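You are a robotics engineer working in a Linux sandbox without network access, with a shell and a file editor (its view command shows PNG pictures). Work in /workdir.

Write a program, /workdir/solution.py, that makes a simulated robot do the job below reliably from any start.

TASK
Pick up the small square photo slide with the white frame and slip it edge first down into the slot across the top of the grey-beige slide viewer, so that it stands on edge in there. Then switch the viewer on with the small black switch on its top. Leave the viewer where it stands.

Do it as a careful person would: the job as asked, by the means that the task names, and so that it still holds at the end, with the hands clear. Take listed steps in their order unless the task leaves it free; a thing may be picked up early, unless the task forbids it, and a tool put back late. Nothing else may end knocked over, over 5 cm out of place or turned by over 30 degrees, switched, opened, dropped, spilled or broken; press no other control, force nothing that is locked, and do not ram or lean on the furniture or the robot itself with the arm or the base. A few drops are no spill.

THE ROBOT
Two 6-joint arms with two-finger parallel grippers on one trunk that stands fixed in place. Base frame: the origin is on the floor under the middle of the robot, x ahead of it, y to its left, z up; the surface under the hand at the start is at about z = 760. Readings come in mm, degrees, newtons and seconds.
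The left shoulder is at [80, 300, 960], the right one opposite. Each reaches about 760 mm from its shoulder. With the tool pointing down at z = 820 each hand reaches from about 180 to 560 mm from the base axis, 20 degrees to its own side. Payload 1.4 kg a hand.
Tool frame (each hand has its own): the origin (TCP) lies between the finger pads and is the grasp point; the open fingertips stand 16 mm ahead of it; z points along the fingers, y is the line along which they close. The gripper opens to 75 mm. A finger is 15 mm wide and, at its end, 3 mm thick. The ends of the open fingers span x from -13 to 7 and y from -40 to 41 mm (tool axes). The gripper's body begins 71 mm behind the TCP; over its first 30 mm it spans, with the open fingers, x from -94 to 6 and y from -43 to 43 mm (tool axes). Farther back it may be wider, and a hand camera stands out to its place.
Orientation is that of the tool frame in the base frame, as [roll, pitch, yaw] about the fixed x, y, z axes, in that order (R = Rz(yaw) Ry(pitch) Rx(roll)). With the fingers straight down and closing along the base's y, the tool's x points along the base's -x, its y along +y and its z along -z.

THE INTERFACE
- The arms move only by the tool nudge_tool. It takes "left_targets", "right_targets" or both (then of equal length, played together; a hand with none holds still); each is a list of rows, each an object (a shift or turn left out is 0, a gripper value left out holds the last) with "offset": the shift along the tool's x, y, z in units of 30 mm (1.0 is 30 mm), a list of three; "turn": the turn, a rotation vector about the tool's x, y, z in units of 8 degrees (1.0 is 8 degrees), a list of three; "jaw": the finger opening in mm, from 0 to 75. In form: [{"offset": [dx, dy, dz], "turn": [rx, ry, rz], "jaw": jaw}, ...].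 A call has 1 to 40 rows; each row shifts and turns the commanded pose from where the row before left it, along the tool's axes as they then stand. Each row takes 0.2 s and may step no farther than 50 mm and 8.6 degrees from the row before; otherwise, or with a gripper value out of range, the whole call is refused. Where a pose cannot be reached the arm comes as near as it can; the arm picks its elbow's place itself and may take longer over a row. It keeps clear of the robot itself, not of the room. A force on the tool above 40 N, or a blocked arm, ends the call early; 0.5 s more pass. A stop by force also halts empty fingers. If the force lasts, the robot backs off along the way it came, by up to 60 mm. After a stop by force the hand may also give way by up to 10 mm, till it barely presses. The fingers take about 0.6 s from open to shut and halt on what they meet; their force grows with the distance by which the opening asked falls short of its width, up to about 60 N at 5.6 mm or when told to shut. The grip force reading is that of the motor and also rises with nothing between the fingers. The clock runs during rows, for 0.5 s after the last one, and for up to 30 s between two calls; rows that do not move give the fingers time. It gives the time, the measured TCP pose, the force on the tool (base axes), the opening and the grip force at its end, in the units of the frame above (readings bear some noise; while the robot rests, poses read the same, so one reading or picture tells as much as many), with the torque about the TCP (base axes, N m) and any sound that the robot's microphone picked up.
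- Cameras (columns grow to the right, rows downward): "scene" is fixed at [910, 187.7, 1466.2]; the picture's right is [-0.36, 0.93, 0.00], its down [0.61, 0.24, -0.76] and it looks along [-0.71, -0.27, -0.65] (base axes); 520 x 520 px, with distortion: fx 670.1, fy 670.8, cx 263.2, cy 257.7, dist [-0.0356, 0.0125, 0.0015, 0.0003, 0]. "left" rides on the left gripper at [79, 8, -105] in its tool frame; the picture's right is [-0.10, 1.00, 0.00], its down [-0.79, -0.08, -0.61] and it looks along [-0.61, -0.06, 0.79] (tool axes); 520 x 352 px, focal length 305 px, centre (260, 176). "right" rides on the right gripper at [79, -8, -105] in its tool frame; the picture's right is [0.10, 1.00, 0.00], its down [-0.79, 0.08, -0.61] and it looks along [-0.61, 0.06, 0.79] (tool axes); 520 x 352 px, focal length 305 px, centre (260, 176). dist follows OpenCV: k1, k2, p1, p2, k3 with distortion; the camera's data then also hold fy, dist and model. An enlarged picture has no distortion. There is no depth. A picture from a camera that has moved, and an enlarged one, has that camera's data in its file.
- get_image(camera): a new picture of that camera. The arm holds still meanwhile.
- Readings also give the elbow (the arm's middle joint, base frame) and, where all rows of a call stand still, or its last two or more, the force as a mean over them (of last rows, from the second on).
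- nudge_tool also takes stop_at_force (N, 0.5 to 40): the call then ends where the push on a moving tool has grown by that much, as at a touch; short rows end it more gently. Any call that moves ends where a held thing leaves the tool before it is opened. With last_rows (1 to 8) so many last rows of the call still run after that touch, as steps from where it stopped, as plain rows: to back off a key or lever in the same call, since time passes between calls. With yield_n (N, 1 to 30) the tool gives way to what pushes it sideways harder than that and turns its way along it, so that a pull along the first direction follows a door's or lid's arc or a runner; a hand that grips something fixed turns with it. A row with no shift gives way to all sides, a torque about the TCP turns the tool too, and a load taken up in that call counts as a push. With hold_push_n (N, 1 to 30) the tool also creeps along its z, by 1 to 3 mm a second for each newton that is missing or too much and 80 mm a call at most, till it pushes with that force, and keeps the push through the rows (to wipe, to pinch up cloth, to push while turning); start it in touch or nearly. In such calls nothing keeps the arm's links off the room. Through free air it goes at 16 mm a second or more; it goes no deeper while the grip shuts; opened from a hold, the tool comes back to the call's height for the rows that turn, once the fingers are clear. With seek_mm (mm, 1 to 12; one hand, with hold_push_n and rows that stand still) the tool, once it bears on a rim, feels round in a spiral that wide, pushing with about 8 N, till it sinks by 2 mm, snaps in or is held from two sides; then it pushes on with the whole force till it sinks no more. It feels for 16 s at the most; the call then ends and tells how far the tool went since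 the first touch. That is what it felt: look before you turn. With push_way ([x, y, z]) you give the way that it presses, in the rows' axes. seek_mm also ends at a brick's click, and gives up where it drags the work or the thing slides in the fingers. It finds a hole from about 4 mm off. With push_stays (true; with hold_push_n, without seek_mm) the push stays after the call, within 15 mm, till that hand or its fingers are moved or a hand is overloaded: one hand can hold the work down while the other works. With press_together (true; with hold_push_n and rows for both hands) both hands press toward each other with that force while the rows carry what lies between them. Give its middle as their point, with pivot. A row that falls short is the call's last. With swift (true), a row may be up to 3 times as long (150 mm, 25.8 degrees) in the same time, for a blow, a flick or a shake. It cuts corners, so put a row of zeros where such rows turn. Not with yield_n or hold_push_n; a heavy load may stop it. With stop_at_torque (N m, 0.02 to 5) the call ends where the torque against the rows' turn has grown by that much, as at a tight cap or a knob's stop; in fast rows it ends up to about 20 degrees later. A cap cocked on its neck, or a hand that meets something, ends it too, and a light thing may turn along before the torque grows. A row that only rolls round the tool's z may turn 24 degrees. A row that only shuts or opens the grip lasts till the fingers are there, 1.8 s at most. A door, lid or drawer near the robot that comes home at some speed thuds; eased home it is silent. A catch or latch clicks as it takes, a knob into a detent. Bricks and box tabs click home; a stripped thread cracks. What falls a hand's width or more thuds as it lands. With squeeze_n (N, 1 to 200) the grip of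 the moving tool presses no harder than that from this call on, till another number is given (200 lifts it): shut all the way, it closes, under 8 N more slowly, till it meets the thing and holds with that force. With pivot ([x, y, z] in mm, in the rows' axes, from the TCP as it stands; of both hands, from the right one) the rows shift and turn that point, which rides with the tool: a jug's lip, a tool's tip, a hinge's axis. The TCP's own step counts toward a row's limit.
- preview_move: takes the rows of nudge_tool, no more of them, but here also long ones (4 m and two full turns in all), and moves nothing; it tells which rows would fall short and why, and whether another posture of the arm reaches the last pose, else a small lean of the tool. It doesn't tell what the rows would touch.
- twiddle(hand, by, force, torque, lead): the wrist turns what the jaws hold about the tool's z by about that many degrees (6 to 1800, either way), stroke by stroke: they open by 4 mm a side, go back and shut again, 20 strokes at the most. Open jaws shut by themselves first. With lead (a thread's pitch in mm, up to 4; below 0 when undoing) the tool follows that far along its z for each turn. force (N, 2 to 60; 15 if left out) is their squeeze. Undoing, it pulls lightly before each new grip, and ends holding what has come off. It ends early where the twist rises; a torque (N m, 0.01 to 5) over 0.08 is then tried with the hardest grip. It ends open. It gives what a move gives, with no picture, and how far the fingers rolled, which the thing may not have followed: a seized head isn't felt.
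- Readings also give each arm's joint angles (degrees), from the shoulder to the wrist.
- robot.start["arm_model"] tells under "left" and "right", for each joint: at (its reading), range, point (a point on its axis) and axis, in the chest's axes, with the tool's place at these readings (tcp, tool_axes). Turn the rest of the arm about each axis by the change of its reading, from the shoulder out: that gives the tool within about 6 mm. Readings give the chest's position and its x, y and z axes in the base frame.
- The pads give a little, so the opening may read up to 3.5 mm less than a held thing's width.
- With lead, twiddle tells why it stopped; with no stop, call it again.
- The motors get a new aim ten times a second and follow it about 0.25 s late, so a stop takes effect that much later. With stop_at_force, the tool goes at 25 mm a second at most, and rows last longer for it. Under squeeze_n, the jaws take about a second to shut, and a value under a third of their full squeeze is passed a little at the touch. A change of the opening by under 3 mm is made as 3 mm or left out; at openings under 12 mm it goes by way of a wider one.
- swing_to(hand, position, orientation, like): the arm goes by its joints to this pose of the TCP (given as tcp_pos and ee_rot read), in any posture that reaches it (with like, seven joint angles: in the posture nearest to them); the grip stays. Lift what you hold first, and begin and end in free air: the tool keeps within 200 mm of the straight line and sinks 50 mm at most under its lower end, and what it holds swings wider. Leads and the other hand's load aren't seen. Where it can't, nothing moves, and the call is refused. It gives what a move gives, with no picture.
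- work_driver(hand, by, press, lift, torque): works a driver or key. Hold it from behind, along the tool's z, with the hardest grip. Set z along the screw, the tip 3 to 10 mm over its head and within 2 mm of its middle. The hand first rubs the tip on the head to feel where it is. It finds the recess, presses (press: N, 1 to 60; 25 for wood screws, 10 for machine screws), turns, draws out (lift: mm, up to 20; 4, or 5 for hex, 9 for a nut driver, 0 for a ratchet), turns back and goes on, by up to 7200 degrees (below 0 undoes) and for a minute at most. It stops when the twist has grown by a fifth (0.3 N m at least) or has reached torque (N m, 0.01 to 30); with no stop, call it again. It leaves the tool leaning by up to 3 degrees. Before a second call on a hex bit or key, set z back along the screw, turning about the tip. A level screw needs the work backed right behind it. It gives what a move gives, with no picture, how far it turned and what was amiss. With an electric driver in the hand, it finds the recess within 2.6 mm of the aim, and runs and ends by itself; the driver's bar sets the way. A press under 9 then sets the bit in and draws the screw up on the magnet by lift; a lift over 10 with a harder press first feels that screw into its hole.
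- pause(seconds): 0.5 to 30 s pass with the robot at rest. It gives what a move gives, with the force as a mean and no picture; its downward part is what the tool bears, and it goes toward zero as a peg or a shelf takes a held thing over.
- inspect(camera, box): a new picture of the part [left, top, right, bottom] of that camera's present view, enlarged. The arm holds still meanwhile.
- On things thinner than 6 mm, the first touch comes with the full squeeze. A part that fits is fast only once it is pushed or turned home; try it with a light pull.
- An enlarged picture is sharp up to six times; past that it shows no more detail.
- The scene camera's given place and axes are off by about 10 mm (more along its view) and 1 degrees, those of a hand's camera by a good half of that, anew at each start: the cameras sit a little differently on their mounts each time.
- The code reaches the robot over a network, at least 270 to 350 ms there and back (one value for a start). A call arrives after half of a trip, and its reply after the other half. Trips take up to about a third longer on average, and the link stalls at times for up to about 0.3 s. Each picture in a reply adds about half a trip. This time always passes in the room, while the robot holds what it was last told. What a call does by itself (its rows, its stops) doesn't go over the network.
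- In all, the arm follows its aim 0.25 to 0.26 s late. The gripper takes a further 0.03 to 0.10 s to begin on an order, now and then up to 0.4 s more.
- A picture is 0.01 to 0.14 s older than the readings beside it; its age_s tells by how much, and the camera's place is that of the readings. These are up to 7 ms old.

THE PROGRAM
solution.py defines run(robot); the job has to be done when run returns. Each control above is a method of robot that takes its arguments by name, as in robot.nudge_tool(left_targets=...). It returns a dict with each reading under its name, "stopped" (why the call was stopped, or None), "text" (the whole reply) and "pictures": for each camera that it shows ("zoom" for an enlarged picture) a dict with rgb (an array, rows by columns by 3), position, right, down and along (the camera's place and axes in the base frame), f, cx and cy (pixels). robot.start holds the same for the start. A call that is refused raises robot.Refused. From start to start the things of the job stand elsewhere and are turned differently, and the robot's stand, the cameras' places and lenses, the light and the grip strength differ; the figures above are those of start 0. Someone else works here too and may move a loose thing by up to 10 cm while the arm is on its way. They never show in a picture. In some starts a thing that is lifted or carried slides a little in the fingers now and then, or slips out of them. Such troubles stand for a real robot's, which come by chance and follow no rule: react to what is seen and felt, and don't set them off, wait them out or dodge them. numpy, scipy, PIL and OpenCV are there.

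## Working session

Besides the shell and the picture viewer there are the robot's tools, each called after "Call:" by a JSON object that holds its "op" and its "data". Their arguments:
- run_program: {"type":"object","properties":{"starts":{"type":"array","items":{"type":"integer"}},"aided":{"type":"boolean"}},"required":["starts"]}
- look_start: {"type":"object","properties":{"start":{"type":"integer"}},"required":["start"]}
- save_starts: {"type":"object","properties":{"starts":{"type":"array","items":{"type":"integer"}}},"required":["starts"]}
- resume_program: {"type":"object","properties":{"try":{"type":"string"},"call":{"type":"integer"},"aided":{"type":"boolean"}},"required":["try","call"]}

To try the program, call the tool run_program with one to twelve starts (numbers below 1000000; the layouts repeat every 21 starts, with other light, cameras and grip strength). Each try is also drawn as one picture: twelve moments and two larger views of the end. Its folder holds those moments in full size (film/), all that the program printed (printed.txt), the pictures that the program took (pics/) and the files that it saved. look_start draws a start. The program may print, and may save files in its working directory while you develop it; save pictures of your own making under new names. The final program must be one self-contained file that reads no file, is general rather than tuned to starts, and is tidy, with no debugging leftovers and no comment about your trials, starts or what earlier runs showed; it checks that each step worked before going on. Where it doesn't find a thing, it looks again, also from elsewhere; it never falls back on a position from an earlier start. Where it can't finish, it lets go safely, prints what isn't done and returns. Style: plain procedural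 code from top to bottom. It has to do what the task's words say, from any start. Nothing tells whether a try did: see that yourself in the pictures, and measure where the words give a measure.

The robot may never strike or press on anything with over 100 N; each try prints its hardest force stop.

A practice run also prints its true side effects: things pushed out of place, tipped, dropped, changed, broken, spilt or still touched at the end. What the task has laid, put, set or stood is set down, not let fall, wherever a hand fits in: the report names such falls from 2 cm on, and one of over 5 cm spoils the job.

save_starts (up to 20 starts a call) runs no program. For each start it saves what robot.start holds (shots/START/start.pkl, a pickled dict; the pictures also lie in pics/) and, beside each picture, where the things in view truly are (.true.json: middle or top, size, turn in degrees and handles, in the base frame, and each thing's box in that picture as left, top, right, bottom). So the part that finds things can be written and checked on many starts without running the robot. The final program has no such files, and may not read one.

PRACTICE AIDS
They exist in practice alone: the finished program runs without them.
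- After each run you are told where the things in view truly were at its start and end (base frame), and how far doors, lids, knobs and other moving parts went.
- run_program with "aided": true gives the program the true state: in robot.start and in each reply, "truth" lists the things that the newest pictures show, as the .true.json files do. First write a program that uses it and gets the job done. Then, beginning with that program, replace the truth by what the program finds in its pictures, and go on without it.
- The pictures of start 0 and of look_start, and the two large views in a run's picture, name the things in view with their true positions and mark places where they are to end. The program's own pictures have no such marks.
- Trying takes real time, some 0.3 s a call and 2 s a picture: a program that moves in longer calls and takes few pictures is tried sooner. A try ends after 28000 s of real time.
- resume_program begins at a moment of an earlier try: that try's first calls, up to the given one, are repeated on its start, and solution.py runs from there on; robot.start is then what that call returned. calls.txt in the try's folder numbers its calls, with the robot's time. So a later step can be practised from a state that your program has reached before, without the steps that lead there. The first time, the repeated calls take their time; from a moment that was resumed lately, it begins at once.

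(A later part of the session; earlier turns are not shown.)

Call:
{"op": "run_program", "data": {"starts": [100,101,102,103,104,105,106,107,108,109,110]}}

```text
start 100: the program ran to its end; ended at 103 s after 75 calls; force stops 0; side effects: none; picture: runs/031_start100/film.png
truly, at the start (base frame, mm): photo slide middle [445.0, -205.0, 761.0], turned -179.0 degrees; slide viewer slot top [471.0, -30.0, 782.0], turned 90.0 degrees; slide viewer switch middle [519.0, -5.0, 849.0], turned to -0.0 degrees (shut 0.0, open 24.0); battery tester button middle [670.0, 280.0, 784.0], slid to -0.0 (shut 0.0, open 2.0); slide viewer middle [493.0, -30.0, 802.0], turned 90.0 degrees; battery tester middle [690.0, 300.0, 773.0], turned -90.0 degrees; rechargeable battery middle [680.0, 220.0, 767.0], turned 90.0 degrees; rechargeable battery middle [680.0, 180.0, 767.0], turned -105.0 degrees; coin middle [640.0, -510.0, 761.0], turned -30.0 degrees; coin middle [645.0, -546.0, 761.0], turned -30.0 degrees; money jar lid middle [749.0, -420.0, 898.0], turned to -0.0 degrees (shut 0.0, open 110.0); coin middle [680.0, -510.0, 761.0], turned -30.0 degrees; counting money jar middle [755.0, -420.0, 830.0], turned -90.0 degrees; coin middle [635.0, -582.0, 761.0], turned -30.0 degrees; coin middle [688.0, -546.0, 761.0], turned -30.0 degrees; money jar zero button middle [780.0, -420.0, 909.0], slid to -0.0 (shut 0.0, open 2.0)
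truly, at the end (base frame, mm): photo slide middle [471.0, -31.0, 807.0], turned -91.0 degrees; slide viewer slot top [471.0, -30.0, 782.0], turned 90.0 degrees; slide viewer switch middle [518.0, -5.0, 849.0], turned to 24.0 degrees (shut 0.0, open 24.0); tin of metal polish middle [460.0, -690.0, 771.0], turned -90.0 degrees; coin middle [640.0, -510.0, 761.0], turned -30.0 degrees; battery tester button middle [670.0, 280.0, 784.0], slid to -0.0 (shut 0.0, open 2.0); slide viewer middle [494.0, -30.0, 802.0], turned 90.0 degrees; coin middle [645.0, -546.0, 761.0], turned -30.0 degrees; battery tester middle [690.0, 300.0, 773.0], turned -90.0 degrees; coin middle [635.0, -582.0, 761.0], turned -30.0 degrees; coin middle [680.0, -510.0, 761.0], turned -30.0 degrees; rechargeable battery middle [680.0, 220.0, 767.0], turned 90.0 degrees
truly, parts that move: slide viewer switch turns from 0 (shut) to 24 (open) degrees: -0 at the start, -0 to 24 on the way, 24 at the end; battery tester button slides from 0 (shut) to 2 (open) mm: -0 at the start, -0 to -0 on the way, -0 at the end; money jar lid turns from 0 (shut) to 110 (open) degrees: -0 at the start, -0 to -0 on the way, -0 at the end; money jar zero button slides from 0 (shut) to 2 (open) mm: -0 at the start, -0 to -0 on the way, -0 at the end
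Done: the slide stands in the slot and the viewer is on.

start 101: the program ran to its end; ended at 118 s after 80 calls; force stops 0; side effects: none; picture: runs/031_start101/film.png
truly, at the start (base frame, mm): photo slide middle [516.0, -172.0, 761.0], turned 112.0 degrees; slide viewer slot top [471.0, 70.0, 782.0], turned 90.0 degrees; slide viewer switch middle [519.0, 95.0, 849.0], turned to -0.0 degrees (shut 0.0, open 24.0); slide viewer middle [493.0, 70.0, 802.0], turned 90.0 degrees; coin middle [640.0, -410.0, 761.0], turned -30.0 degrees; battery tester button middle [670.0, 380.0, 784.0], slid to -0.0 (shut 0.0, open 2.0); rechargeable battery middle [680.0, 280.0, 767.0], turned -105.0 degrees; rechargeable battery middle [680.0, 320.0, 767.0], turned 90.0 degrees; coin middle [680.0, -410.0, 761.0], turned -30.0 degrees; battery tester middle [690.0, 400.0, 773.0], turned -90.0 degrees; money jar lid middle [749.0, -320.0, 898.0], turned to -0.0 degrees (shut 0.0, open 110.0); counting money jar middle [755.0, -320.0, 830.0], turned -90.0 degrees; coin middle [721.0, -410.0, 761.0], turned -30.0 degrees; money jar zero button middle [780.0, -320.0, 909.0], slid to -0.0 (shut 0.0, open 2.0); music box middle [680.0, -630.0, 795.0], turned -90.0 degrees
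truly, at the end (base frame, mm): photo slide middle [471.0, 67.0, 807.0], turned 0.0 degrees; slide viewer slot top [471.0, 70.0, 782.0], turned 90.0 degrees; slide viewer switch middle [518.0, 95.0, 849.0], turned to 24.0 degrees (shut 0.0, open 24.0); tin of metal polish middle [460.0, -590.0, 771.0], turned -90.0 degrees; coin middle [640.0, -410.0, 761.0], turned -30.0 degrees; slide viewer middle [494.0, 70.0, 802.0], turned 90.0 degrees; coin middle [635.0, -482.0, 761.0], turned -30.0 degrees; coin middle [645.0, -446.0, 761.0], turned -30.0 degrees; battery tester button middle [670.0, 380.0, 784.0], slid to -0.0 (shut 0.0, open 2.0); rechargeable battery middle [680.0, 320.0, 767.0], turned 90.0 degrees; battery tester middle [690.0, 400.0, 773.0], turned -90.0 degrees; coin middle [680.0, -410.0, 761.0], turned -30.0 degrees; rechargeable battery middle [680.0, 280.0, 767.0], turned -105.0 degrees; coin middle [679.0, -482.0, 761.0], turned -30.0 degrees; coin middle [688.0, -446.0, 761.0], turned -30.0 degrees; lantern crank middle [480.0, 760.0, 794.0], turned to 0.0 degrees (shut 0.0, open 360.0)
truly, parts that move: slide viewer switch turns from 0 (shut) to 24 (open) degrees: -0 at the start, -0 to 24 on the way, 24 at the end; battery tester button slides from 0 (shut) to 2 (open) mm: -0 at the start, -0 to -0 on the way, -0 at the end; money jar lid turns from 0 (shut) to 110 (open) degrees: -0 at the start, -0 to -0 on the way, -0 at the end; money jar zero button slides from 0 (shut) to 2 (open) mm: -0 at the start, -0 to -0 on the way, -0 at the end; lantern crank turns from 0 (shut) to 360 (open) degrees: 0 at the start, 0 to 0 on the way, 0 at the end
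Done: the slide stands in the slot and the viewer is on.

start 102: the program ran to its end; ended at 110 s after 75 calls; force stops 0; side effects: none; picture: runs/031_start102/film.png
truly, at the start (base frame, mm): photo slide middle [376.0, 10.0, 761.0], turned 31.0 degrees; slide viewer slot top [471.0, 20.0, 782.0], turned 90.0 degrees; slide viewer switch middle [519.0, 45.0, 849.0], turned to -0.0 degrees (shut 0.0, open 24.0); battery tester button middle [670.0, 330.0, 784.0], slid to -0.0 (shut 0.0, open 2.0); rechargeable battery middle [680.0, 270.0, 767.0], turned 90.0 degrees; slide viewer middle [493.0, 20.0, 802.0], turned 90.0 degrees; rechargeable battery middle [680.0, 230.0, 767.0], turned -105.0 degrees; battery tester middle [690.0, 350.0, 773.0], turned -90.0 degrees
truly, at the end (base frame, mm): photo slide middle [472.0, 19.0, 807.0], turned -179.0 degrees; slide viewer slot top [471.0, 20.0, 782.0], turned 90.0 degrees; slide viewer switch middle [518.0, 45.0, 849.0], turned to 24.0 degrees (shut 0.0, open 24.0); tin of metal polish middle [460.0, -640.0, 771.0], turned -90.0 degrees; coin middle [640.0, -460.0, 761.0], turned -30.0 degrees; battery tester button middle [670.0, 330.0, 784.0], slid to -0.0 (shut 0.0, open 2.0); lantern crank middle [480.0, 710.0, 794.0], turned to 0.0 degrees (shut 0.0, open 360.0); coin middle [645.0, -496.0, 761.0], turned -30.0 degrees; battery tester middle [690.0, 350.0, 773.0], turned -90.0 degrees; coin middle [680.0, -460.0, 761.0], turned -30.0 degrees; rechargeable battery middle [680.0, 270.0, 767.0], turned 90.0 degrees; slide viewer middle [494.0, 20.0, 802.0], turned 90.0 degrees; rechargeable battery middle [680.0, 230.0, 767.0], turned -105.0 degrees; lantern switch middle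 [431.0, 780.0, 809.0], turned to -0.0 degrees (shut 0.0, open 24.0); coin middle [688.0, -496.0, 761.0], turned -30.0 degrees; wind-up lantern middle [480.0, 780.0, 869.0], turned -90.0 degrees
truly, parts that move: slide viewer switch turns from 0 (shut) to 24 (open) degrees: -0 at the start, -0 to 24 on the way, 24 at the end; battery tester button slides from 0 (shut) to 2 (open) mm: -0 at the start, -0 to -0 on the way, -0 at the end; lantern switch turns from 0 (shut) to 24 (open) degrees: -0 at the start, -0 to -0 on the way, -0 at the end; lantern crank turns from 0 (shut) to 360 (open) degrees: 0 at the start, 0 to 0 on the way, 0 at the end
Done: the slide stands in the slot and the viewer is on.

start 103: the program ran to its end; ended at 128 s after 85 calls; force stops 0; side effects: none; picture: runs/031_start103/film.png
truly, at the start (base frame, mm): photo slide middle [451.0, -96.0, 761.0], turned -40.0 degrees; slide viewer slot top [421.0, 20.0, 782.0], turned 90.0 degrees; slide viewer switch middle [469.0, 45.0, 849.0], turned to -0.0 degrees (shut 0.0, open 24.0); battery tester button middle [620.0, 330.0, 784.0], slid to -0.0 (shut 0.0, open 2.0); rechargeable battery middle [630.0, 270.0, 767.0], turned 90.0 degrees; rechargeable battery middle [630.0, 230.0, 767.0], turned -105.0 degrees; battery tester middle [640.0, 350.0, 773.0], turned -90.0 degrees; coin middle [590.0, -460.0, 761.0], turned -30.0 degrees; slide viewer middle [443.0, 20.0, 802.0], turned 90.0 degrees; coin middle [595.0, -496.0, 761.0], turned -30.0 degrees; coin middle [630.0, -460.0, 761.0], turned -30.0 degrees; money jar lid middle [699.0, -370.0, 898.0], turned to -0.0 degrees (shut 0.0, open 110.0); counting money jar middle [705.0, -370.0, 830.0],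 turned -90.0 degrees; coin middle [585.0, -532.0, 761.0], turned -30.0 degrees; coin middle [671.0, -460.0, 761.0], turned -30.0 degrees; money jar zero button middle [730.0, -370.0, 909.0], slid to -0.0 (shut 0.0, open 2.0)
truly, at the end (base frame, mm): slide viewer switch middle [467.0, 45.0, 849.0], turned to 24.0 degrees (shut 0.0, open 24.0); tin of metal polish middle [410.0, -640.0, 771.0], turned -90.0 degrees; coin middle [590.0, -460.0, 761.0], turned -30.0 degrees; battery tester button middle [620.0, 330.0, 784.0], slid to -0.0 (shut 0.0, open 2.0); coin middle [595.0, -496.0, 761.0], turned -30.0 degrees; coin middle [585.0, -532.0, 761.0], turned -30.0 degrees; battery tester middle [640.0, 350.0, 773.0], turned -90.0 degrees; coin middle [630.0, -460.0, 761.0], turned -30.0 degrees; rechargeable battery middle [630.0, 270.0, 767.0], turned 90.0 degrees; coin middle [638.0, -496.0, 761.0], turned -30.0 degrees; rechargeable battery middle [630.0, 230.0, 767.0], turned -105.0 degrees; coin middle [629.0, -532.0, 761.0], turned -30.0 degrees; money jar lid middle [699.0, -370.0, 898.0], turned to -0.0 degrees (shut 0.0, open 110.0); slide viewer middle [444.0, 20.0, 802.0], turned 90.0 degrees; coin middle [671.0, -460.0, 761.0], turned -30.0 degrees; counting money jar middle [705.0, -370.0, 830.0], turned -90.0 degrees
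truly, parts that move: slide viewer switch turns from 0 (shut) to 24 (open) degrees: -0 at the start, -0 to 24 on the way, 24 at the end; battery tester button slides from 0 (shut) to 2 (open) mm: -0 at the start, -0 to -0 on the way, -0 at the end; money jar lid turns from 0 (shut) to 110 (open) degrees: -0 at the start, -0 to -0 on the way, -0 at the end; money jar zero button slides from 0 (shut) to 2 (open) mm: -0 at the start, -0 to -0 on the way, -0 at the end
Looking again: the slide is not where it was
Done: the slide stands in the slot and the viewer is on.

start 104: the program ran to its end; ended at 128 s after 92 calls; force stops 0; side effects: none; picture: runs/031_start104/film.png
truly, at the start (base frame, mm): photo slide middle [429.0, -167.0, 761.0], turned 141.0 degrees; slide viewer slot top [471.0, 70.0, 782.0], turned 90.0 degrees; slide viewer switch middle [519.0, 95.0, 849.0], turned to -0.0 degrees (shut 0.0, open 24.0); slide viewer middle [493.0, 70.0, 802.0], turned 90.0 degrees; coin middle [640.0, -410.0, 761.0], turned -30.0 degrees; battery tester button middle [670.0, 380.0, 784.0], slid to -0.0 (shut 0.0, open 2.0); rechargeable battery middle [680.0, 280.0, 767.0], turned -105.0 degrees; rechargeable battery middle [680.0, 320.0, 767.0], turned 90.0 degrees; coin middle [645.0, -446.0, 761.0], turned -30.0 degrees; coin middle [635.0, -482.0, 761.0], turned -30.0 degrees; coin middle [680.0, -410.0, 761.0], turned -30.0 degrees; battery tester middle [690.0, 400.0, 773.0], turned -90.0 degrees; money jar lid middle [749.0, -320.0, 898.0], turned to -0.0 degrees (shut 0.0, open 110.0); counting money jar middle [755.0, -320.0, 830.0], turned -90.0 degrees; music box middle [680.0, -630.0, 795.0], turned -90.0 degrees
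truly, at the end (base frame, mm): photo slide middle [472.0, 70.0, 807.0], turned 0.0 degrees; slide viewer slot top [471.0, 70.0, 782.0], turned 90.0 degrees; slide viewer switch middle [518.0, 95.0, 849.0], turned to 24.0 degrees (shut 0.0, open 24.0); tin of metal polish middle [460.0, -590.0, 771.0], turned -90.0 degrees; coin middle [640.0, -410.0, 761.0], turned -30.0 degrees; coin middle [635.0, -482.0, 761.0], turned -30.0 degrees; coin middle [645.0, -446.0, 761.0], turned -30.0 degrees; slide viewer middle [494.0, 70.0, 802.0], turned 90.0 degrees; battery tester button middle [670.0, 380.0, 784.0], slid to -0.0 (shut 0.0, open 2.0); coin middle [680.0, -410.0, 761.0], turned -30.0 degrees; rechargeable battery middle [680.0, 320.0, 767.0], turned 90.0 degrees; battery tester middle [690.0, 400.0, 773.0], turned -90.0 degrees; rechargeable battery middle [680.0, 280.0, 767.0], turned -105.0 degrees; coin middle [679.0, -482.0, 761.0], turned -30.0 degrees; coin middle [688.0, -446.0, 761.0], turned -30.0 degrees; lantern crank middle [480.0, 760.0, 794.0], turned to 0.0 degrees (shut 0.0, open 360.0)
truly, parts that move: slide viewer switch turns from 0 (shut) to 24 (open) degrees: -0 at the start, -0 to 24 on the way, 24 at the end; battery tester button slides from 0 (shut) to 2 (open) mm: -0 at the start, -0 to -0 on the way, -0 at the end; money jar lid turns from 0 (shut) to 110 (open) degrees: -0 at the start, -0 to -0 on the way, -0 at the end; lantern crank turns from 0 (shut) to 360 (open) degrees: 0 at the start, 0 to 0 on the way, 0 at the end
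Done: the slide stands in the slot and the viewer is on.

start 105: the program ran to its end; ended at 208 s after 146 calls; force stops 0; side effects: none; picture: runs/031_start105/film.png
truly, at the start (base frame, mm): photo slide middle [422.0, -151.0, 761.0], turned -104.0 degrees; slide viewer slot top [471.0, 70.0, 782.0], turned 90.0 degrees; slide viewer switch middle [519.0, 95.0, 849.0], turned to -0.0 degrees (shut 0.0, open 24.0); slide viewer middle [493.0, 70.0, 802.0], turned 90.0 degrees; battery tester button middle [670.0, 380.0, 784.0], slid to -0.0 (shut 0.0, open 2.0); rechargeable battery middle [680.0, 320.0, 767.0], turned 90.0 degrees; rechargeable battery middle [680.0, 280.0, 767.0], turned -105.0 degrees; battery tester middle [690.0, 400.0, 773.0], turned -90.0 degrees; music box middle [680.0, -630.0, 795.0], turned -90.0 degrees
truly, at the end (base frame, mm): slide viewer slot top [471.0, 70.0, 782.0], turned 90.0 degrees; slide viewer switch middle [518.0, 95.0, 849.0], turned to 24.0 degrees (shut 0.0, open 24.0); tin of metal polish middle [460.0, -590.0, 771.0], turned -90.0 degrees; coin middle [640.0, -410.0, 761.0], turned -30.0 degrees; slide viewer middle [494.0, 70.0, 802.0], turned 90.0 degrees; coin middle [645.0, -446.0, 761.0], turned -30.0 degrees; battery tester button middle [670.0, 380.0, 784.0], slid to -0.0 (shut 0.0, open 2.0); rechargeable battery middle [680.0, 320.0, 767.0], turned 90.0 degrees; battery tester middle [690.0, 400.0, 773.0], turned -90.0 degrees; coin middle [680.0, -410.0, 761.0], turned -30.0 degrees; rechargeable battery middle [680.0, 280.0, 767.0], turned -105.0 degrees
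truly, parts that move: slide viewer switch turns from 0 (shut) to 24 (open) degrees: -0 at the start, -0 to 24 on the way, 24 at the end; battery tester button slides from 0 (shut) to 2 (open) mm: -0 at the start, -0 to -0 on the way, -0 at the end; money jar lid turns from 0 (shut) to 110 (open) degrees: -0 at the start, -0 to -0 on the way, -0 at the end; money jar zero button slides from 0 (shut) to 2 (open) mm: -0 at the start, -0 to -0 on the way, -0 at the end
Looking again: the slide is not where it was
Done: the slide stands in the slot and the viewer is on.

start 106: the program ran to its end; ended at 118 s after 82 calls; force stops 0; side effects: none; picture: runs/031_start106/film.png
truly, at the start (base frame, mm): photo slide middle [462.0, -241.0, 761.0], turned -22.0 degrees; slide viewer slot top [471.0, 20.0, 782.0], turned 90.0 degrees; slide viewer switch middle [519.0, 45.0, 849.0], turned to -0.0 degrees (shut 0.0, open 24.0); battery tester button middle [670.0, 330.0, 784.0], slid to -0.0 (shut 0.0, open 2.0); rechargeable battery middle [680.0, 270.0, 767.0], turned 90.0 degrees; slide viewer middle [493.0, 20.0, 802.0], turned 90.0 degrees; rechargeable battery middle [680.0, 230.0, 767.0], turned -105.0 degrees; coin middle [640.0, -460.0, 761.0], turned -30.0 degrees; battery tester middle [690.0, 350.0, 773.0], turned -90.0 degrees; coin middle [645.0, -496.0, 761.0], turned -30.0 degrees; coin middle [680.0, -460.0, 761.0], turned -30.0 degrees; coin middle [635.0, -532.0, 761.0], turned -30.0 degrees; money jar lid middle [749.0, -370.0, 898.0], turned to -0.0 degrees (shut 0.0, open 110.0); tin of metal polish middle [460.0, -640.0, 771.0], turned -90.0 degrees; counting money jar middle [755.0, -370.0, 830.0], turned -90.0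 degrees; coin middle [688.0, -496.0, 761.0], turned -30.0 degrees
truly, at the end (base frame, mm): photo slide middle [472.0, 20.0, 807.0], turned 0.0 degrees; slide viewer slot top [471.0, 20.0, 782.0], turned 90.0 degrees; slide viewer switch middle [518.0, 45.0, 849.0], turned to 24.0 degrees (shut 0.0, open 24.0); tin of metal polish middle [460.0, -640.0, 771.0], turned -90.0 degrees; coin middle [640.0, -460.0, 761.0], turned -30.0 degrees; coin middle [645.0, -496.0, 761.0], turned -30.0 degrees; battery tester button middle [670.0, 330.0, 784.0], slid to -0.0 (shut 0.0, open 2.0); coin middle [635.0, -532.0, 761.0], turned -30.0 degrees; battery tester middle [690.0, 350.0, 773.0], turned -90.0 degrees; coin middle [680.0, -460.0, 761.0], turned -30.0 degrees; rechargeable battery middle [680.0, 270.0, 767.0], turned 90.0 degrees; slide viewer middle [494.0, 20.0, 802.0], turned 90.0 degrees; coin middle [688.0, -496.0, 761.0], turned -30.0 degrees; coin middle [679.0, -532.0, 761.0], turned -30.0 degrees; rechargeable battery middle [680.0, 230.0, 767.0], turned -105.0 degrees; money jar lid middle [749.0, -370.0, 898.0], turned to -0.0 degrees (shut 0.0, open 110.0)
truly, parts that move: slide viewer switch turns from 0 (shut) to 24 (open) degrees: -0 at the start, -0 to 24 on the way, 24 at the end; battery tester button slides from 0 (shut) to 2 (open) mm: -0 at the start, -0 to -0 on the way, -0 at the end; money jar lid turns from 0 (shut) to 110 (open) degrees: -0 at the start, -0 to -0 on the way, -0 at the end
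Looking again: the slide is not where it was
Done: the slide stands in the slot and the viewer is on.

start 107: the program ran to its end; ended at 112 s after 75 calls; force stops 0; side effects: none; picture: runs/031_start107/film.png
truly, at the start (base frame, mm): photo slide middle [340.0, 4.0, 761.0], turned 9.0 degrees; slide viewer switch middle [469.0, 45.0, 849.0], turned to -0.0 degrees (shut 0.0, open 24.0); battery tester button middle [620.0, 330.0, 784.0], slid to -0.0 (shut 0.0, open 2.0); rechargeable battery middle [630.0, 270.0, 767.0], turned 90.0 degrees; rechargeable battery middle [630.0, 230.0, 767.0], turned -105.0 degrees; battery tester middle [640.0, 350.0, 773.0], turned -90.0 degrees; slide viewer middle [443.0, 20.0, 802.0], turned 90.0 degrees; counting money jar middle [705.0, -370.0, 830.0], turned -90.0 degrees; coin middle [585.0, -532.0, 761.0], turned -30.0 degrees; coin middle [629.0, -532.0, 761.0], turned -30.0 degrees; lantern crank middle [430.0, 710.0, 794.0], turned to 0.0 degrees (shut 0.0, open 360.0); lever nutcracker middle [650.0, 630.0, 794.0], turned -90.0 degrees
truly, at the end (base frame, mm): photo slide middle [420.0, 18.0, 807.0], turned -180.0 degrees; slide viewer switch middle [467.0, 45.0, 849.0], turned to 24.0 degrees (shut 0.0, open 24.0); tin of metal polish middle [410.0, -640.0, 771.0], turned -90.0 degrees; coin middle [590.0, -460.0, 761.0], turned -30.0 degrees; battery tester button middle [620.0, 330.0, 784.0], slid to -0.0 (shut 0.0, open 2.0); battery tester middle [640.0, 350.0, 773.0], turned -90.0 degrees; lantern crank middle [430.0, 710.0, 794.0], turned to 0.0 degrees (shut 0.0, open 360.0); coin middle [630.0, -460.0, 761.0], turned -30.0 degrees; rechargeable battery middle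 [630.0, 270.0, 767.0], turned 90.0 degrees; coin middle [638.0, -496.0, 761.0], turned -30.0 degrees; rechargeable battery middle [630.0, 230.0, 767.0], turned -105.0 degrees; slide viewer middle [443.0, 20.0, 802.0], turned 90.0 degrees; coin middle [671.0, -460.0, 761.0], turned -30.0 degrees; counting money jar middle [705.0, -370.0, 830.0], turned -90.0 degrees; lantern switch middle [381.0, 780.0, 809.0], turned to -0.0 degrees (shut 0.0, open 24.0); wind-up lantern middle [430.0, 780.0, 869.0], turned -90.0 degrees
truly, parts that move: slide viewer switch turns from 0 (shut) to 24 (open) degrees: -0 at the start, -0 to 24 on the way, 24 at the end; battery tester button slides from 0 (shut) to 2 (open) mm: -0 at the start, -0 to -0 on the way, -0 at the end; lantern crank turns from 0 (shut) to 360 (open) degrees: 0 at the start, 0 to 0 on the way, 0 at the end; money jar lid turns from 0 (shut) to 110 (open) degrees: -0 at the start, -0 to -0 on the way, -0 at the end; money jar zero button slides from 0 (shut) to 2 (open) mm: -0 at the start, -0 to -0 on the way, -0 at the end; lantern switch turns from 0 (shut) to 24 (open) degrees: -0 at the start, -0 to -0 on the way, -0 at the end
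Done: the slide stands in the slot and the viewer is on.

start 108: the program ran to its end; ended at 95 s after 70 calls; force stops 0; side effects: none; picture: runs/031_start108/film.png
truly, at the start (base frame, mm): photo slide middle [444.0, -229.0, 761.0], turned -96.0 degrees; slide viewer slot top [421.0, 20.0, 782.0], turned 90.0 degrees; slide viewer switch middle [469.0, 45.0, 849.0], turned to -0.0 degrees (shut 0.0, open 24.0); battery tester button middle [620.0, 330.0, 784.0], slid to -0.0 (shut 0.0, open 2.0); rechargeable battery middle [630.0, 270.0, 767.0], turned 90.0 degrees; rechargeable battery middle [630.0, 230.0, 767.0], turned -105.0 degrees; battery tester middle [640.0, 350.0, 773.0], turned -90.0 degrees; slide viewer middle [443.0, 20.0, 802.0], turned 90.0 degrees; counting money jar middle [705.0, -370.0, 830.0], turned -90.0 degrees; coin middle [585.0, -532.0, 761.0], turned -30.0 degrees; lantern crank middle [430.0, 710.0, 794.0], turned to 0.0 degrees (shut 0.0, open 360.0); lever nutcracker middle [650.0, 630.0, 794.0], turned -90.0 degrees; nutcracker lever middle [650.0, 663.0, 928.0], turned to -0.0 degrees (shut 0.0, open 61.0); lighter trigger middle [798.0, 465.0, 788.0], slid to -0.0 (shut 0.0, open 4.0)
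truly, at the end (base frame, mm): photo slide middle [422.0, 20.0, 807.0], turned 0.0 degrees; slide viewer slot top [421.0, 20.0, 782.0], turned 90.0 degrees; slide viewer switch middle [467.0, 45.0, 849.0], turned to 24.0 degrees (shut 0.0, open 24.0); tin of metal polish middle [410.0, -640.0, 771.0], turned -90.0 degrees; coin middle [590.0, -460.0, 761.0], turned -30.0 degrees; coin middle [595.0, -496.0, 761.0], turned -30.0 degrees; battery tester button middle [620.0, 330.0, 784.0], slid to -0.0 (shut 0.0, open 2.0); coin middle [630.0, -460.0, 761.0], turned -30.0 degrees; battery tester middle [640.0, 350.0, 773.0], turned -90.0 degrees; lantern crank middle [430.0, 710.0, 794.0], turned to 0.0 degrees (shut 0.0, open 360.0); rechargeable battery middle [630.0, 270.0, 767.0], turned 90.0 degrees; coin middle [638.0, -496.0, 761.0], turned -30.0 degrees; rechargeable battery middle [630.0, 230.0, 767.0], turned -105.0 degrees; coin middle [671.0, -460.0, 761.0], turned -30.0 degrees; counting money jar middle [705.0, -370.0, 830.0], turned -90.0 degrees; slide viewer middle [443.0, 20.0, 802.0], turned 90.0 degrees
truly, parts that move: slide viewer switch turns from 0 (shut) to 24 (open) degrees: -0 at the start, -0 to 24 on the way, 24 at the end; battery tester button slides from 0 (shut) to 2 (open) mm: -0 at the start, -0 to -0 on the way, -0 at the end; lantern crank turns from 0 (shut) to 360 (open) degrees: 0 at the start, 0 to 0 on the way, 0 at the end; nutcracker lever turns from 0 (shut) to 61 (open) degrees: -0 at the start, -0 to -0 on the way, -0 at the end; lighter trigger slides from 0 (shut) to 4 (open) mm: -0 at the start, -0 to -0 on the way, -0 at the end; money jar lid turns from 0 (shut) to 110 (open) degrees: -0 at the start, -0 to -0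 on the way, -0 at the end
Done: the slide stands in the slot and the viewer is on.

start 109: the program ran to its end; ended at 102 s after 78 calls; force stops 0; side effects: none; picture: runs/031_start109/film.png
truly, at the start (base frame, mm): photo slide middle [384.0, -172.0, 761.0], turned 122.0 degrees; slide viewer slot top [421.0, 70.0, 782.0], turned 90.0 degrees; slide viewer switch middle [469.0, 95.0, 849.0], turned to -0.0 degrees (shut 0.0, open 24.0); slide viewer middle [443.0, 70.0, 802.0], turned 90.0 degrees; coin middle [590.0, -410.0, 761.0], turned -30.0 degrees; battery tester button middle [620.0, 380.0, 784.0], slid to -0.0 (shut 0.0, open 2.0); rechargeable battery middle [630.0, 280.0, 767.0], turned -105.0 degrees; rechargeable battery middle [630.0, 320.0, 767.0], turned 90.0 degrees; coin middle [595.0, -446.0, 761.0], turned -30.0 degrees; coin middle [630.0, -410.0, 761.0], turned -30.0 degrees; battery tester middle [640.0, 400.0, 773.0], turned -90.0 degrees; coin middle [585.0, -482.0, 761.0], turned -30.0 degrees; tin of metal polish middle [410.0, -590.0, 771.0], turned -90.0 degrees; counting money jar middle [705.0, -320.0, 830.0], turned -90.0 degrees; coin middle [629.0, -482.0, 761.0], turned -30.0 degrees; music box lid middle [629.0, -630.0, 835.0], turned to -0.0 degrees (shut 0.0, open 95.0)
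truly, at the end (base frame, mm): photo slide middle [423.0, 69.0, 807.0], turned 2.0 degrees; slide viewer slot top [425.0, 69.0, 782.0], turned 92.0 degrees; slide viewer switch middle [470.0, 96.0, 849.0], turned to 24.0 degrees (shut 0.0, open 24.0); tin of metal polish middle [410.0, -590.0, 771.0], turned -90.0 degrees; coin middle [590.0, -410.0, 761.0], turned -30.0 degrees; coin middle [595.0, -446.0, 761.0], turned -30.0 degrees; coin middle [585.0, -482.0, 761.0], turned -30.0 degrees; battery tester button middle [620.0, 380.0, 784.0], slid to -0.0 (shut 0.0, open 2.0); slide viewer middle [447.0, 70.0, 802.0], turned 92.0 degrees; rechargeable battery middle [630.0, 320.0, 767.0], turned 90.0 degrees; coin middle [630.0, -410.0, 761.0], turned -30.0 degrees; battery tester middle [640.0, 400.0, 773.0], turned -90.0 degrees; rechargeable battery middle [630.0, 280.0, 767.0], turned -105.0 degrees; coin middle [638.0, -446.0, 761.0], turned -30.0 degrees; coin middle [629.0, -482.0, 761.0], turned -30.0 degrees; felt polishing block middle [420.0, -720.0, 789.0], turned -90.0 degrees
truly, parts that move: slide viewer switch turns from 0 (shut) to 24 (open) degrees: -0 at the start, -0 to 24 on the way, 24 at the end; battery tester button slides from 0 (shut) to 2 (open) mm: -0 at the start, -0 to -0 on the way, -0 at the end; music box lid turns from 0 (shut) to 95 (open) degrees: -0 at the start, -0 to -0 on the way, -0 at the end; money jar lid turns from 0 (shut) to 110 (open) degrees: -0 at the start, -0 to -0 on the way, -0 at the end
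Done: the slide stands in the slot and the viewer is on.

start 110: the program ran to its end; ended at 194 s after 123 calls; force stops 0; side effects: none; picture: runs/031_start110/film.png
truly, at the start (base frame, mm): photo slide middle [506.0, -199.0, 761.0], turned 56.0 degrees; slide viewer slot top [471.0, 20.0, 782.0], turned 90.0 degrees; slide viewer switch middle [519.0, 45.0, 849.0], turned to -0.0 degrees (shut 0.0, open 24.0); battery tester button middle [670.0, 330.0, 784.0], slid to -0.0 (shut 0.0, open 2.0); rechargeable battery middle [680.0, 270.0, 767.0], turned 90.0 degrees; coin middle [640.0, -460.0, 761.0], turned -30.0 degrees; slide viewer middle [493.0, 20.0, 802.0], turned 90.0 degrees; rechargeable battery middle [680.0, 230.0, 767.0], turned -105.0 degrees; battery tester middle [690.0, 350.0, 773.0], turned -90.0 degrees; coin middle [645.0, -496.0, 761.0], turned -30.0 degrees; coin middle [680.0, -460.0, 761.0], turned -30.0 degrees; coin middle [635.0, -532.0, 761.0], turned -30.0 degrees; money jar lid middle [749.0, -370.0, 898.0], turned to -0.0 degrees (shut 0.0, open 110.0); tin of metal polish middle [460.0, -640.0, 771.0], turned -90.0 degrees; counting money jar middle [755.0, -370.0, 830.0], turned -90.0 degrees; coin middle [688.0, -496.0, 761.0], turned -30.0 degrees
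truly, at the end (base frame, mm): photo slide middle [474.0, 17.0, 807.0], turned 90.0 degrees; slide viewer slot top [472.0, 20.0, 782.0], turned 90.0 degrees; slide viewer switch middle [518.0, 45.0, 849.0], turned to 24.0 degrees (shut 0.0, open 24.0); tin of metal polish middle [460.0, -640.0, 771.0], turned -90.0 degrees; coin middle [640.0, -460.0, 761.0], turned -30.0 degrees; coin middle [645.0, -496.0, 761.0], turned -30.0 degrees; battery tester button middle [670.0, 330.0, 784.0], slid to -0.0 (shut 0.0, open 2.0); coin middle [635.0, -532.0, 761.0], turned -30.0 degrees; coin middle [680.0, -460.0, 761.0], turned -30.0 degrees; battery tester middle [690.0, 350.0, 773.0], turned -90.0 degrees; slide viewer middle [494.0, 20.0, 802.0], turned 90.0 degrees; rechargeable battery middle [680.0, 270.0, 767.0], turned 90.0 degrees; coin middle [688.0, -496.0, 761.0], turned -30.0 degrees; rechargeable battery middle [680.0, 230.0, 767.0], turned -105.0 degrees; coin middle [679.0, -532.0, 761.0], turned -30.0 degrees; money jar lid middle [749.0, -370.0, 898.0], turned to -0.0 degrees (shut 0.0, open 110.0)
truly, parts that move: slide viewer switch turns from 0 (shut) to 24 (open) degrees: -0 at the start, -0 to 24 on the way, 24 at the end; battery tester button slides from 0 (shut) to 2 (open) mm: -0 at the start, -0 to -0 on the way, -0 at the end; money jar lid turns from 0 (shut) to 110 (open) degrees: -0 at the start, -0 to -0 on the way, -0 at the end; money jar zero button slides from 0 (shut) to 2 (open) mm: -0 at the start, -0 to -0 on the way, -0 at the end
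Looking again: the slide is not where it was
Done: the slide stands in the slot and the viewer is on.
```

View /workdir/runs/031_start103/film.png

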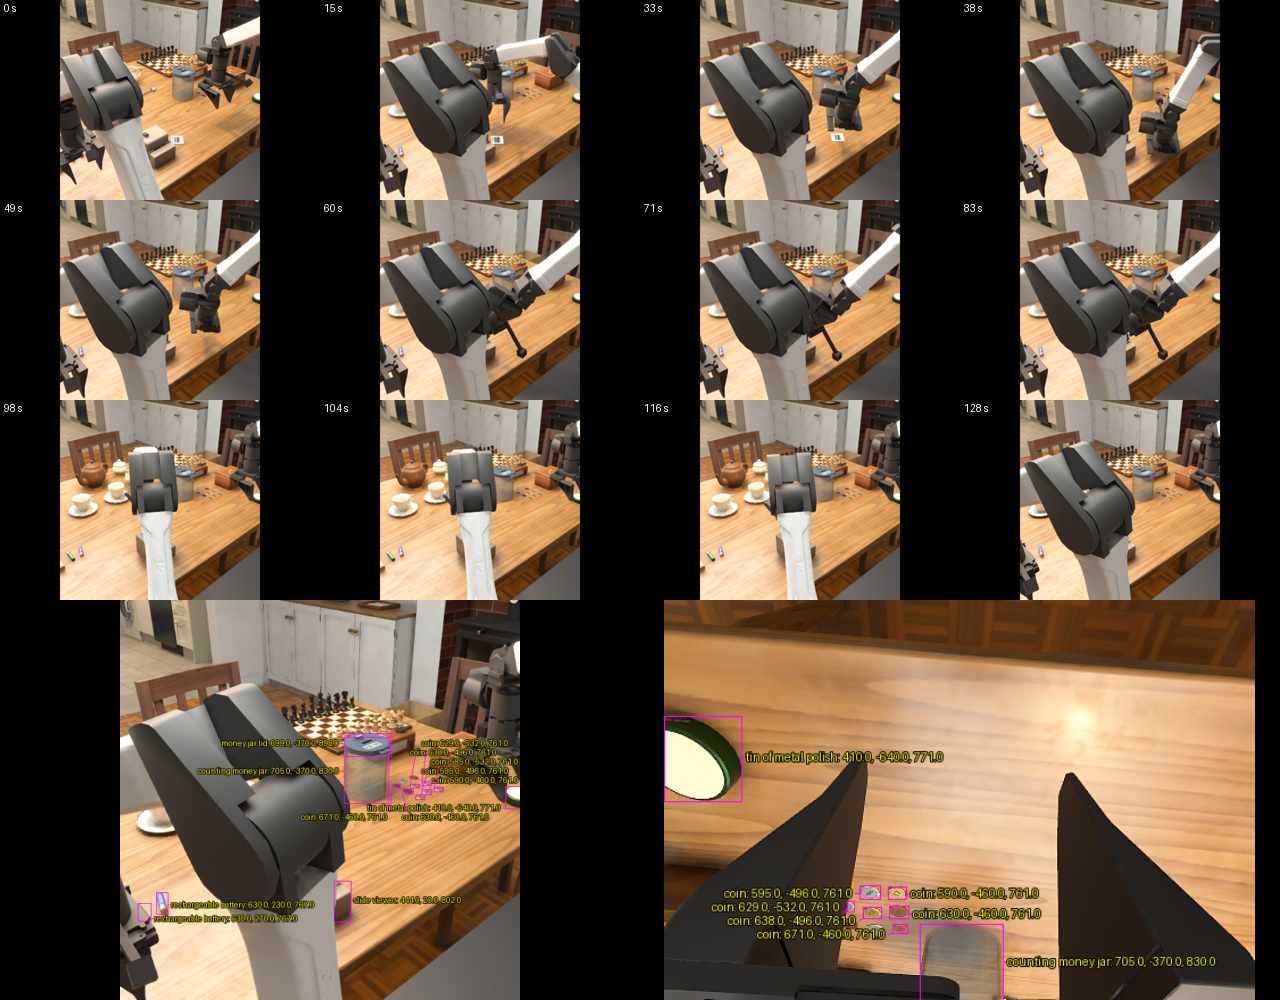

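View /workdir/runs/031_start105/film.png

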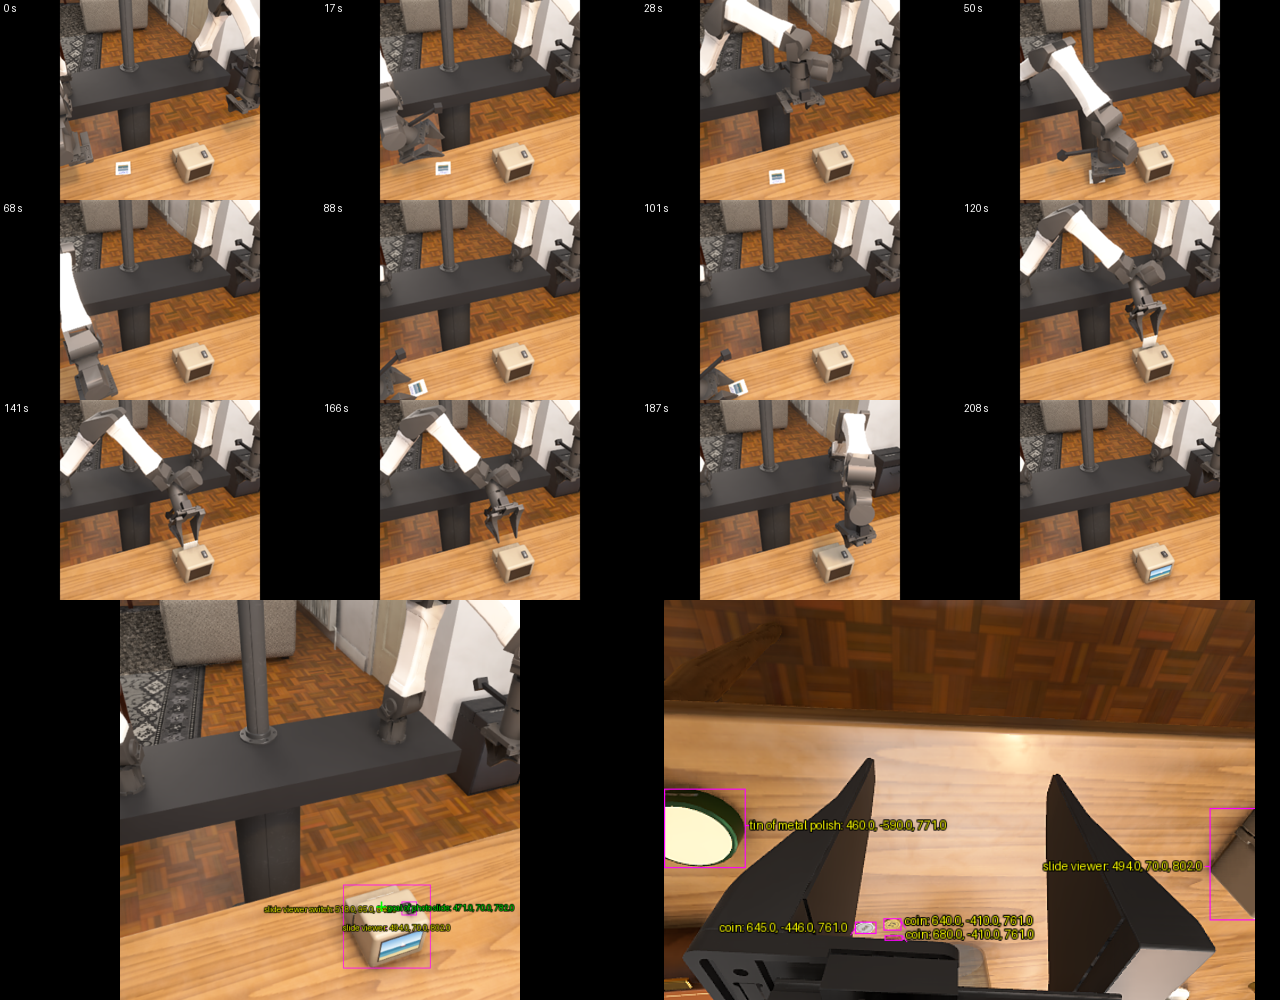

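```bash
cd /workdir && ls runs/031_start103 runs/031_start103/film && ls runs/031_start103/pics | tail -12 && ls runs/031_start105/pics | tail -12 && tail -25 runs/031_start105/calls.txt | cut -c1-160
```

```text
runs/031_start103:
calls.txt
film
film.png
pics
printed.txt
solution.py

runs/031_start103/film:
00_0s.png
01_15s.png
02_33s.png
03_38s.png
04_49s.png
05_60s.png
06_71s.png
07_83s.png
08_98s.png
09_104s.png
10_116s.png
11_128s.png
070_zoom.json
070_zoom.png
074_zoom.json
074_zoom.png
077_zoom.json
077_zoom.png
081_zoom.json
081_zoom.png
085_zoom.json
085_zoom.png
103_zoom.json
103_zoom.png
148_zoom.json
148_zoom.png
149_zoom.json
149_zoom.png
153_zoom.json
153_zoom.png
155_zoom.json
155_zoom.png
161_zoom.json
161_zoom.png
173_zoom.json
173_zoom.png
122 171.1 s nudge_tool
123 171.4 s inspect
124 172.8 s inspect
125 177.0 s nudge_tool
126 179.9 s nudge_tool
127 180.3 s inspect
128 184.5 s nudge_tool
129 184.9 s inspect
130 186.6 s nudge_tool
131 187.8 s nudge_tool
132 188.9 s nudge_tool
133 190.2 s nudge_tool
134 190.6 s inspect
135 192.2 s nudge_tool
136 193.4 s nudge_tool
137 194.9 s nudge_tool
138 196.0 s nudge_tool
139 197.1 s nudge_tool
140 198.2 s nudge_tool
141 199.7 s nudge_tool
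142 201.0 s nudge_tool
143 202.7 s nudge_tool
144 204.2 s nudge_tool
145 204.6 s inspect
146 208.1 s nudge_tool
```

```bash
cd /workdir && python3 - <<'E'
import glob,cv2,numpy as np
rows=[]
for s in (103,105):
    fs=sorted(glob.glob(f'runs/031_start{s}/pics/*_zoom.png'))[-6:]
    ims=[]
    for f in fs:
        im=cv2.resize(cv2.imread(f),(420,284))
        cv2.putText(im,f'{s} '+f.split('/')[-1][:3],(5,18),0,0.6,(0,255,0),2)
        ims.append(im)
    rows+= [np.hstack(ims[:3]),np.hstack(ims[3:])]
cv2.imwrite('pics/end_103_105.png',np.vstack(rows))
E
```

```text
(no output)
```

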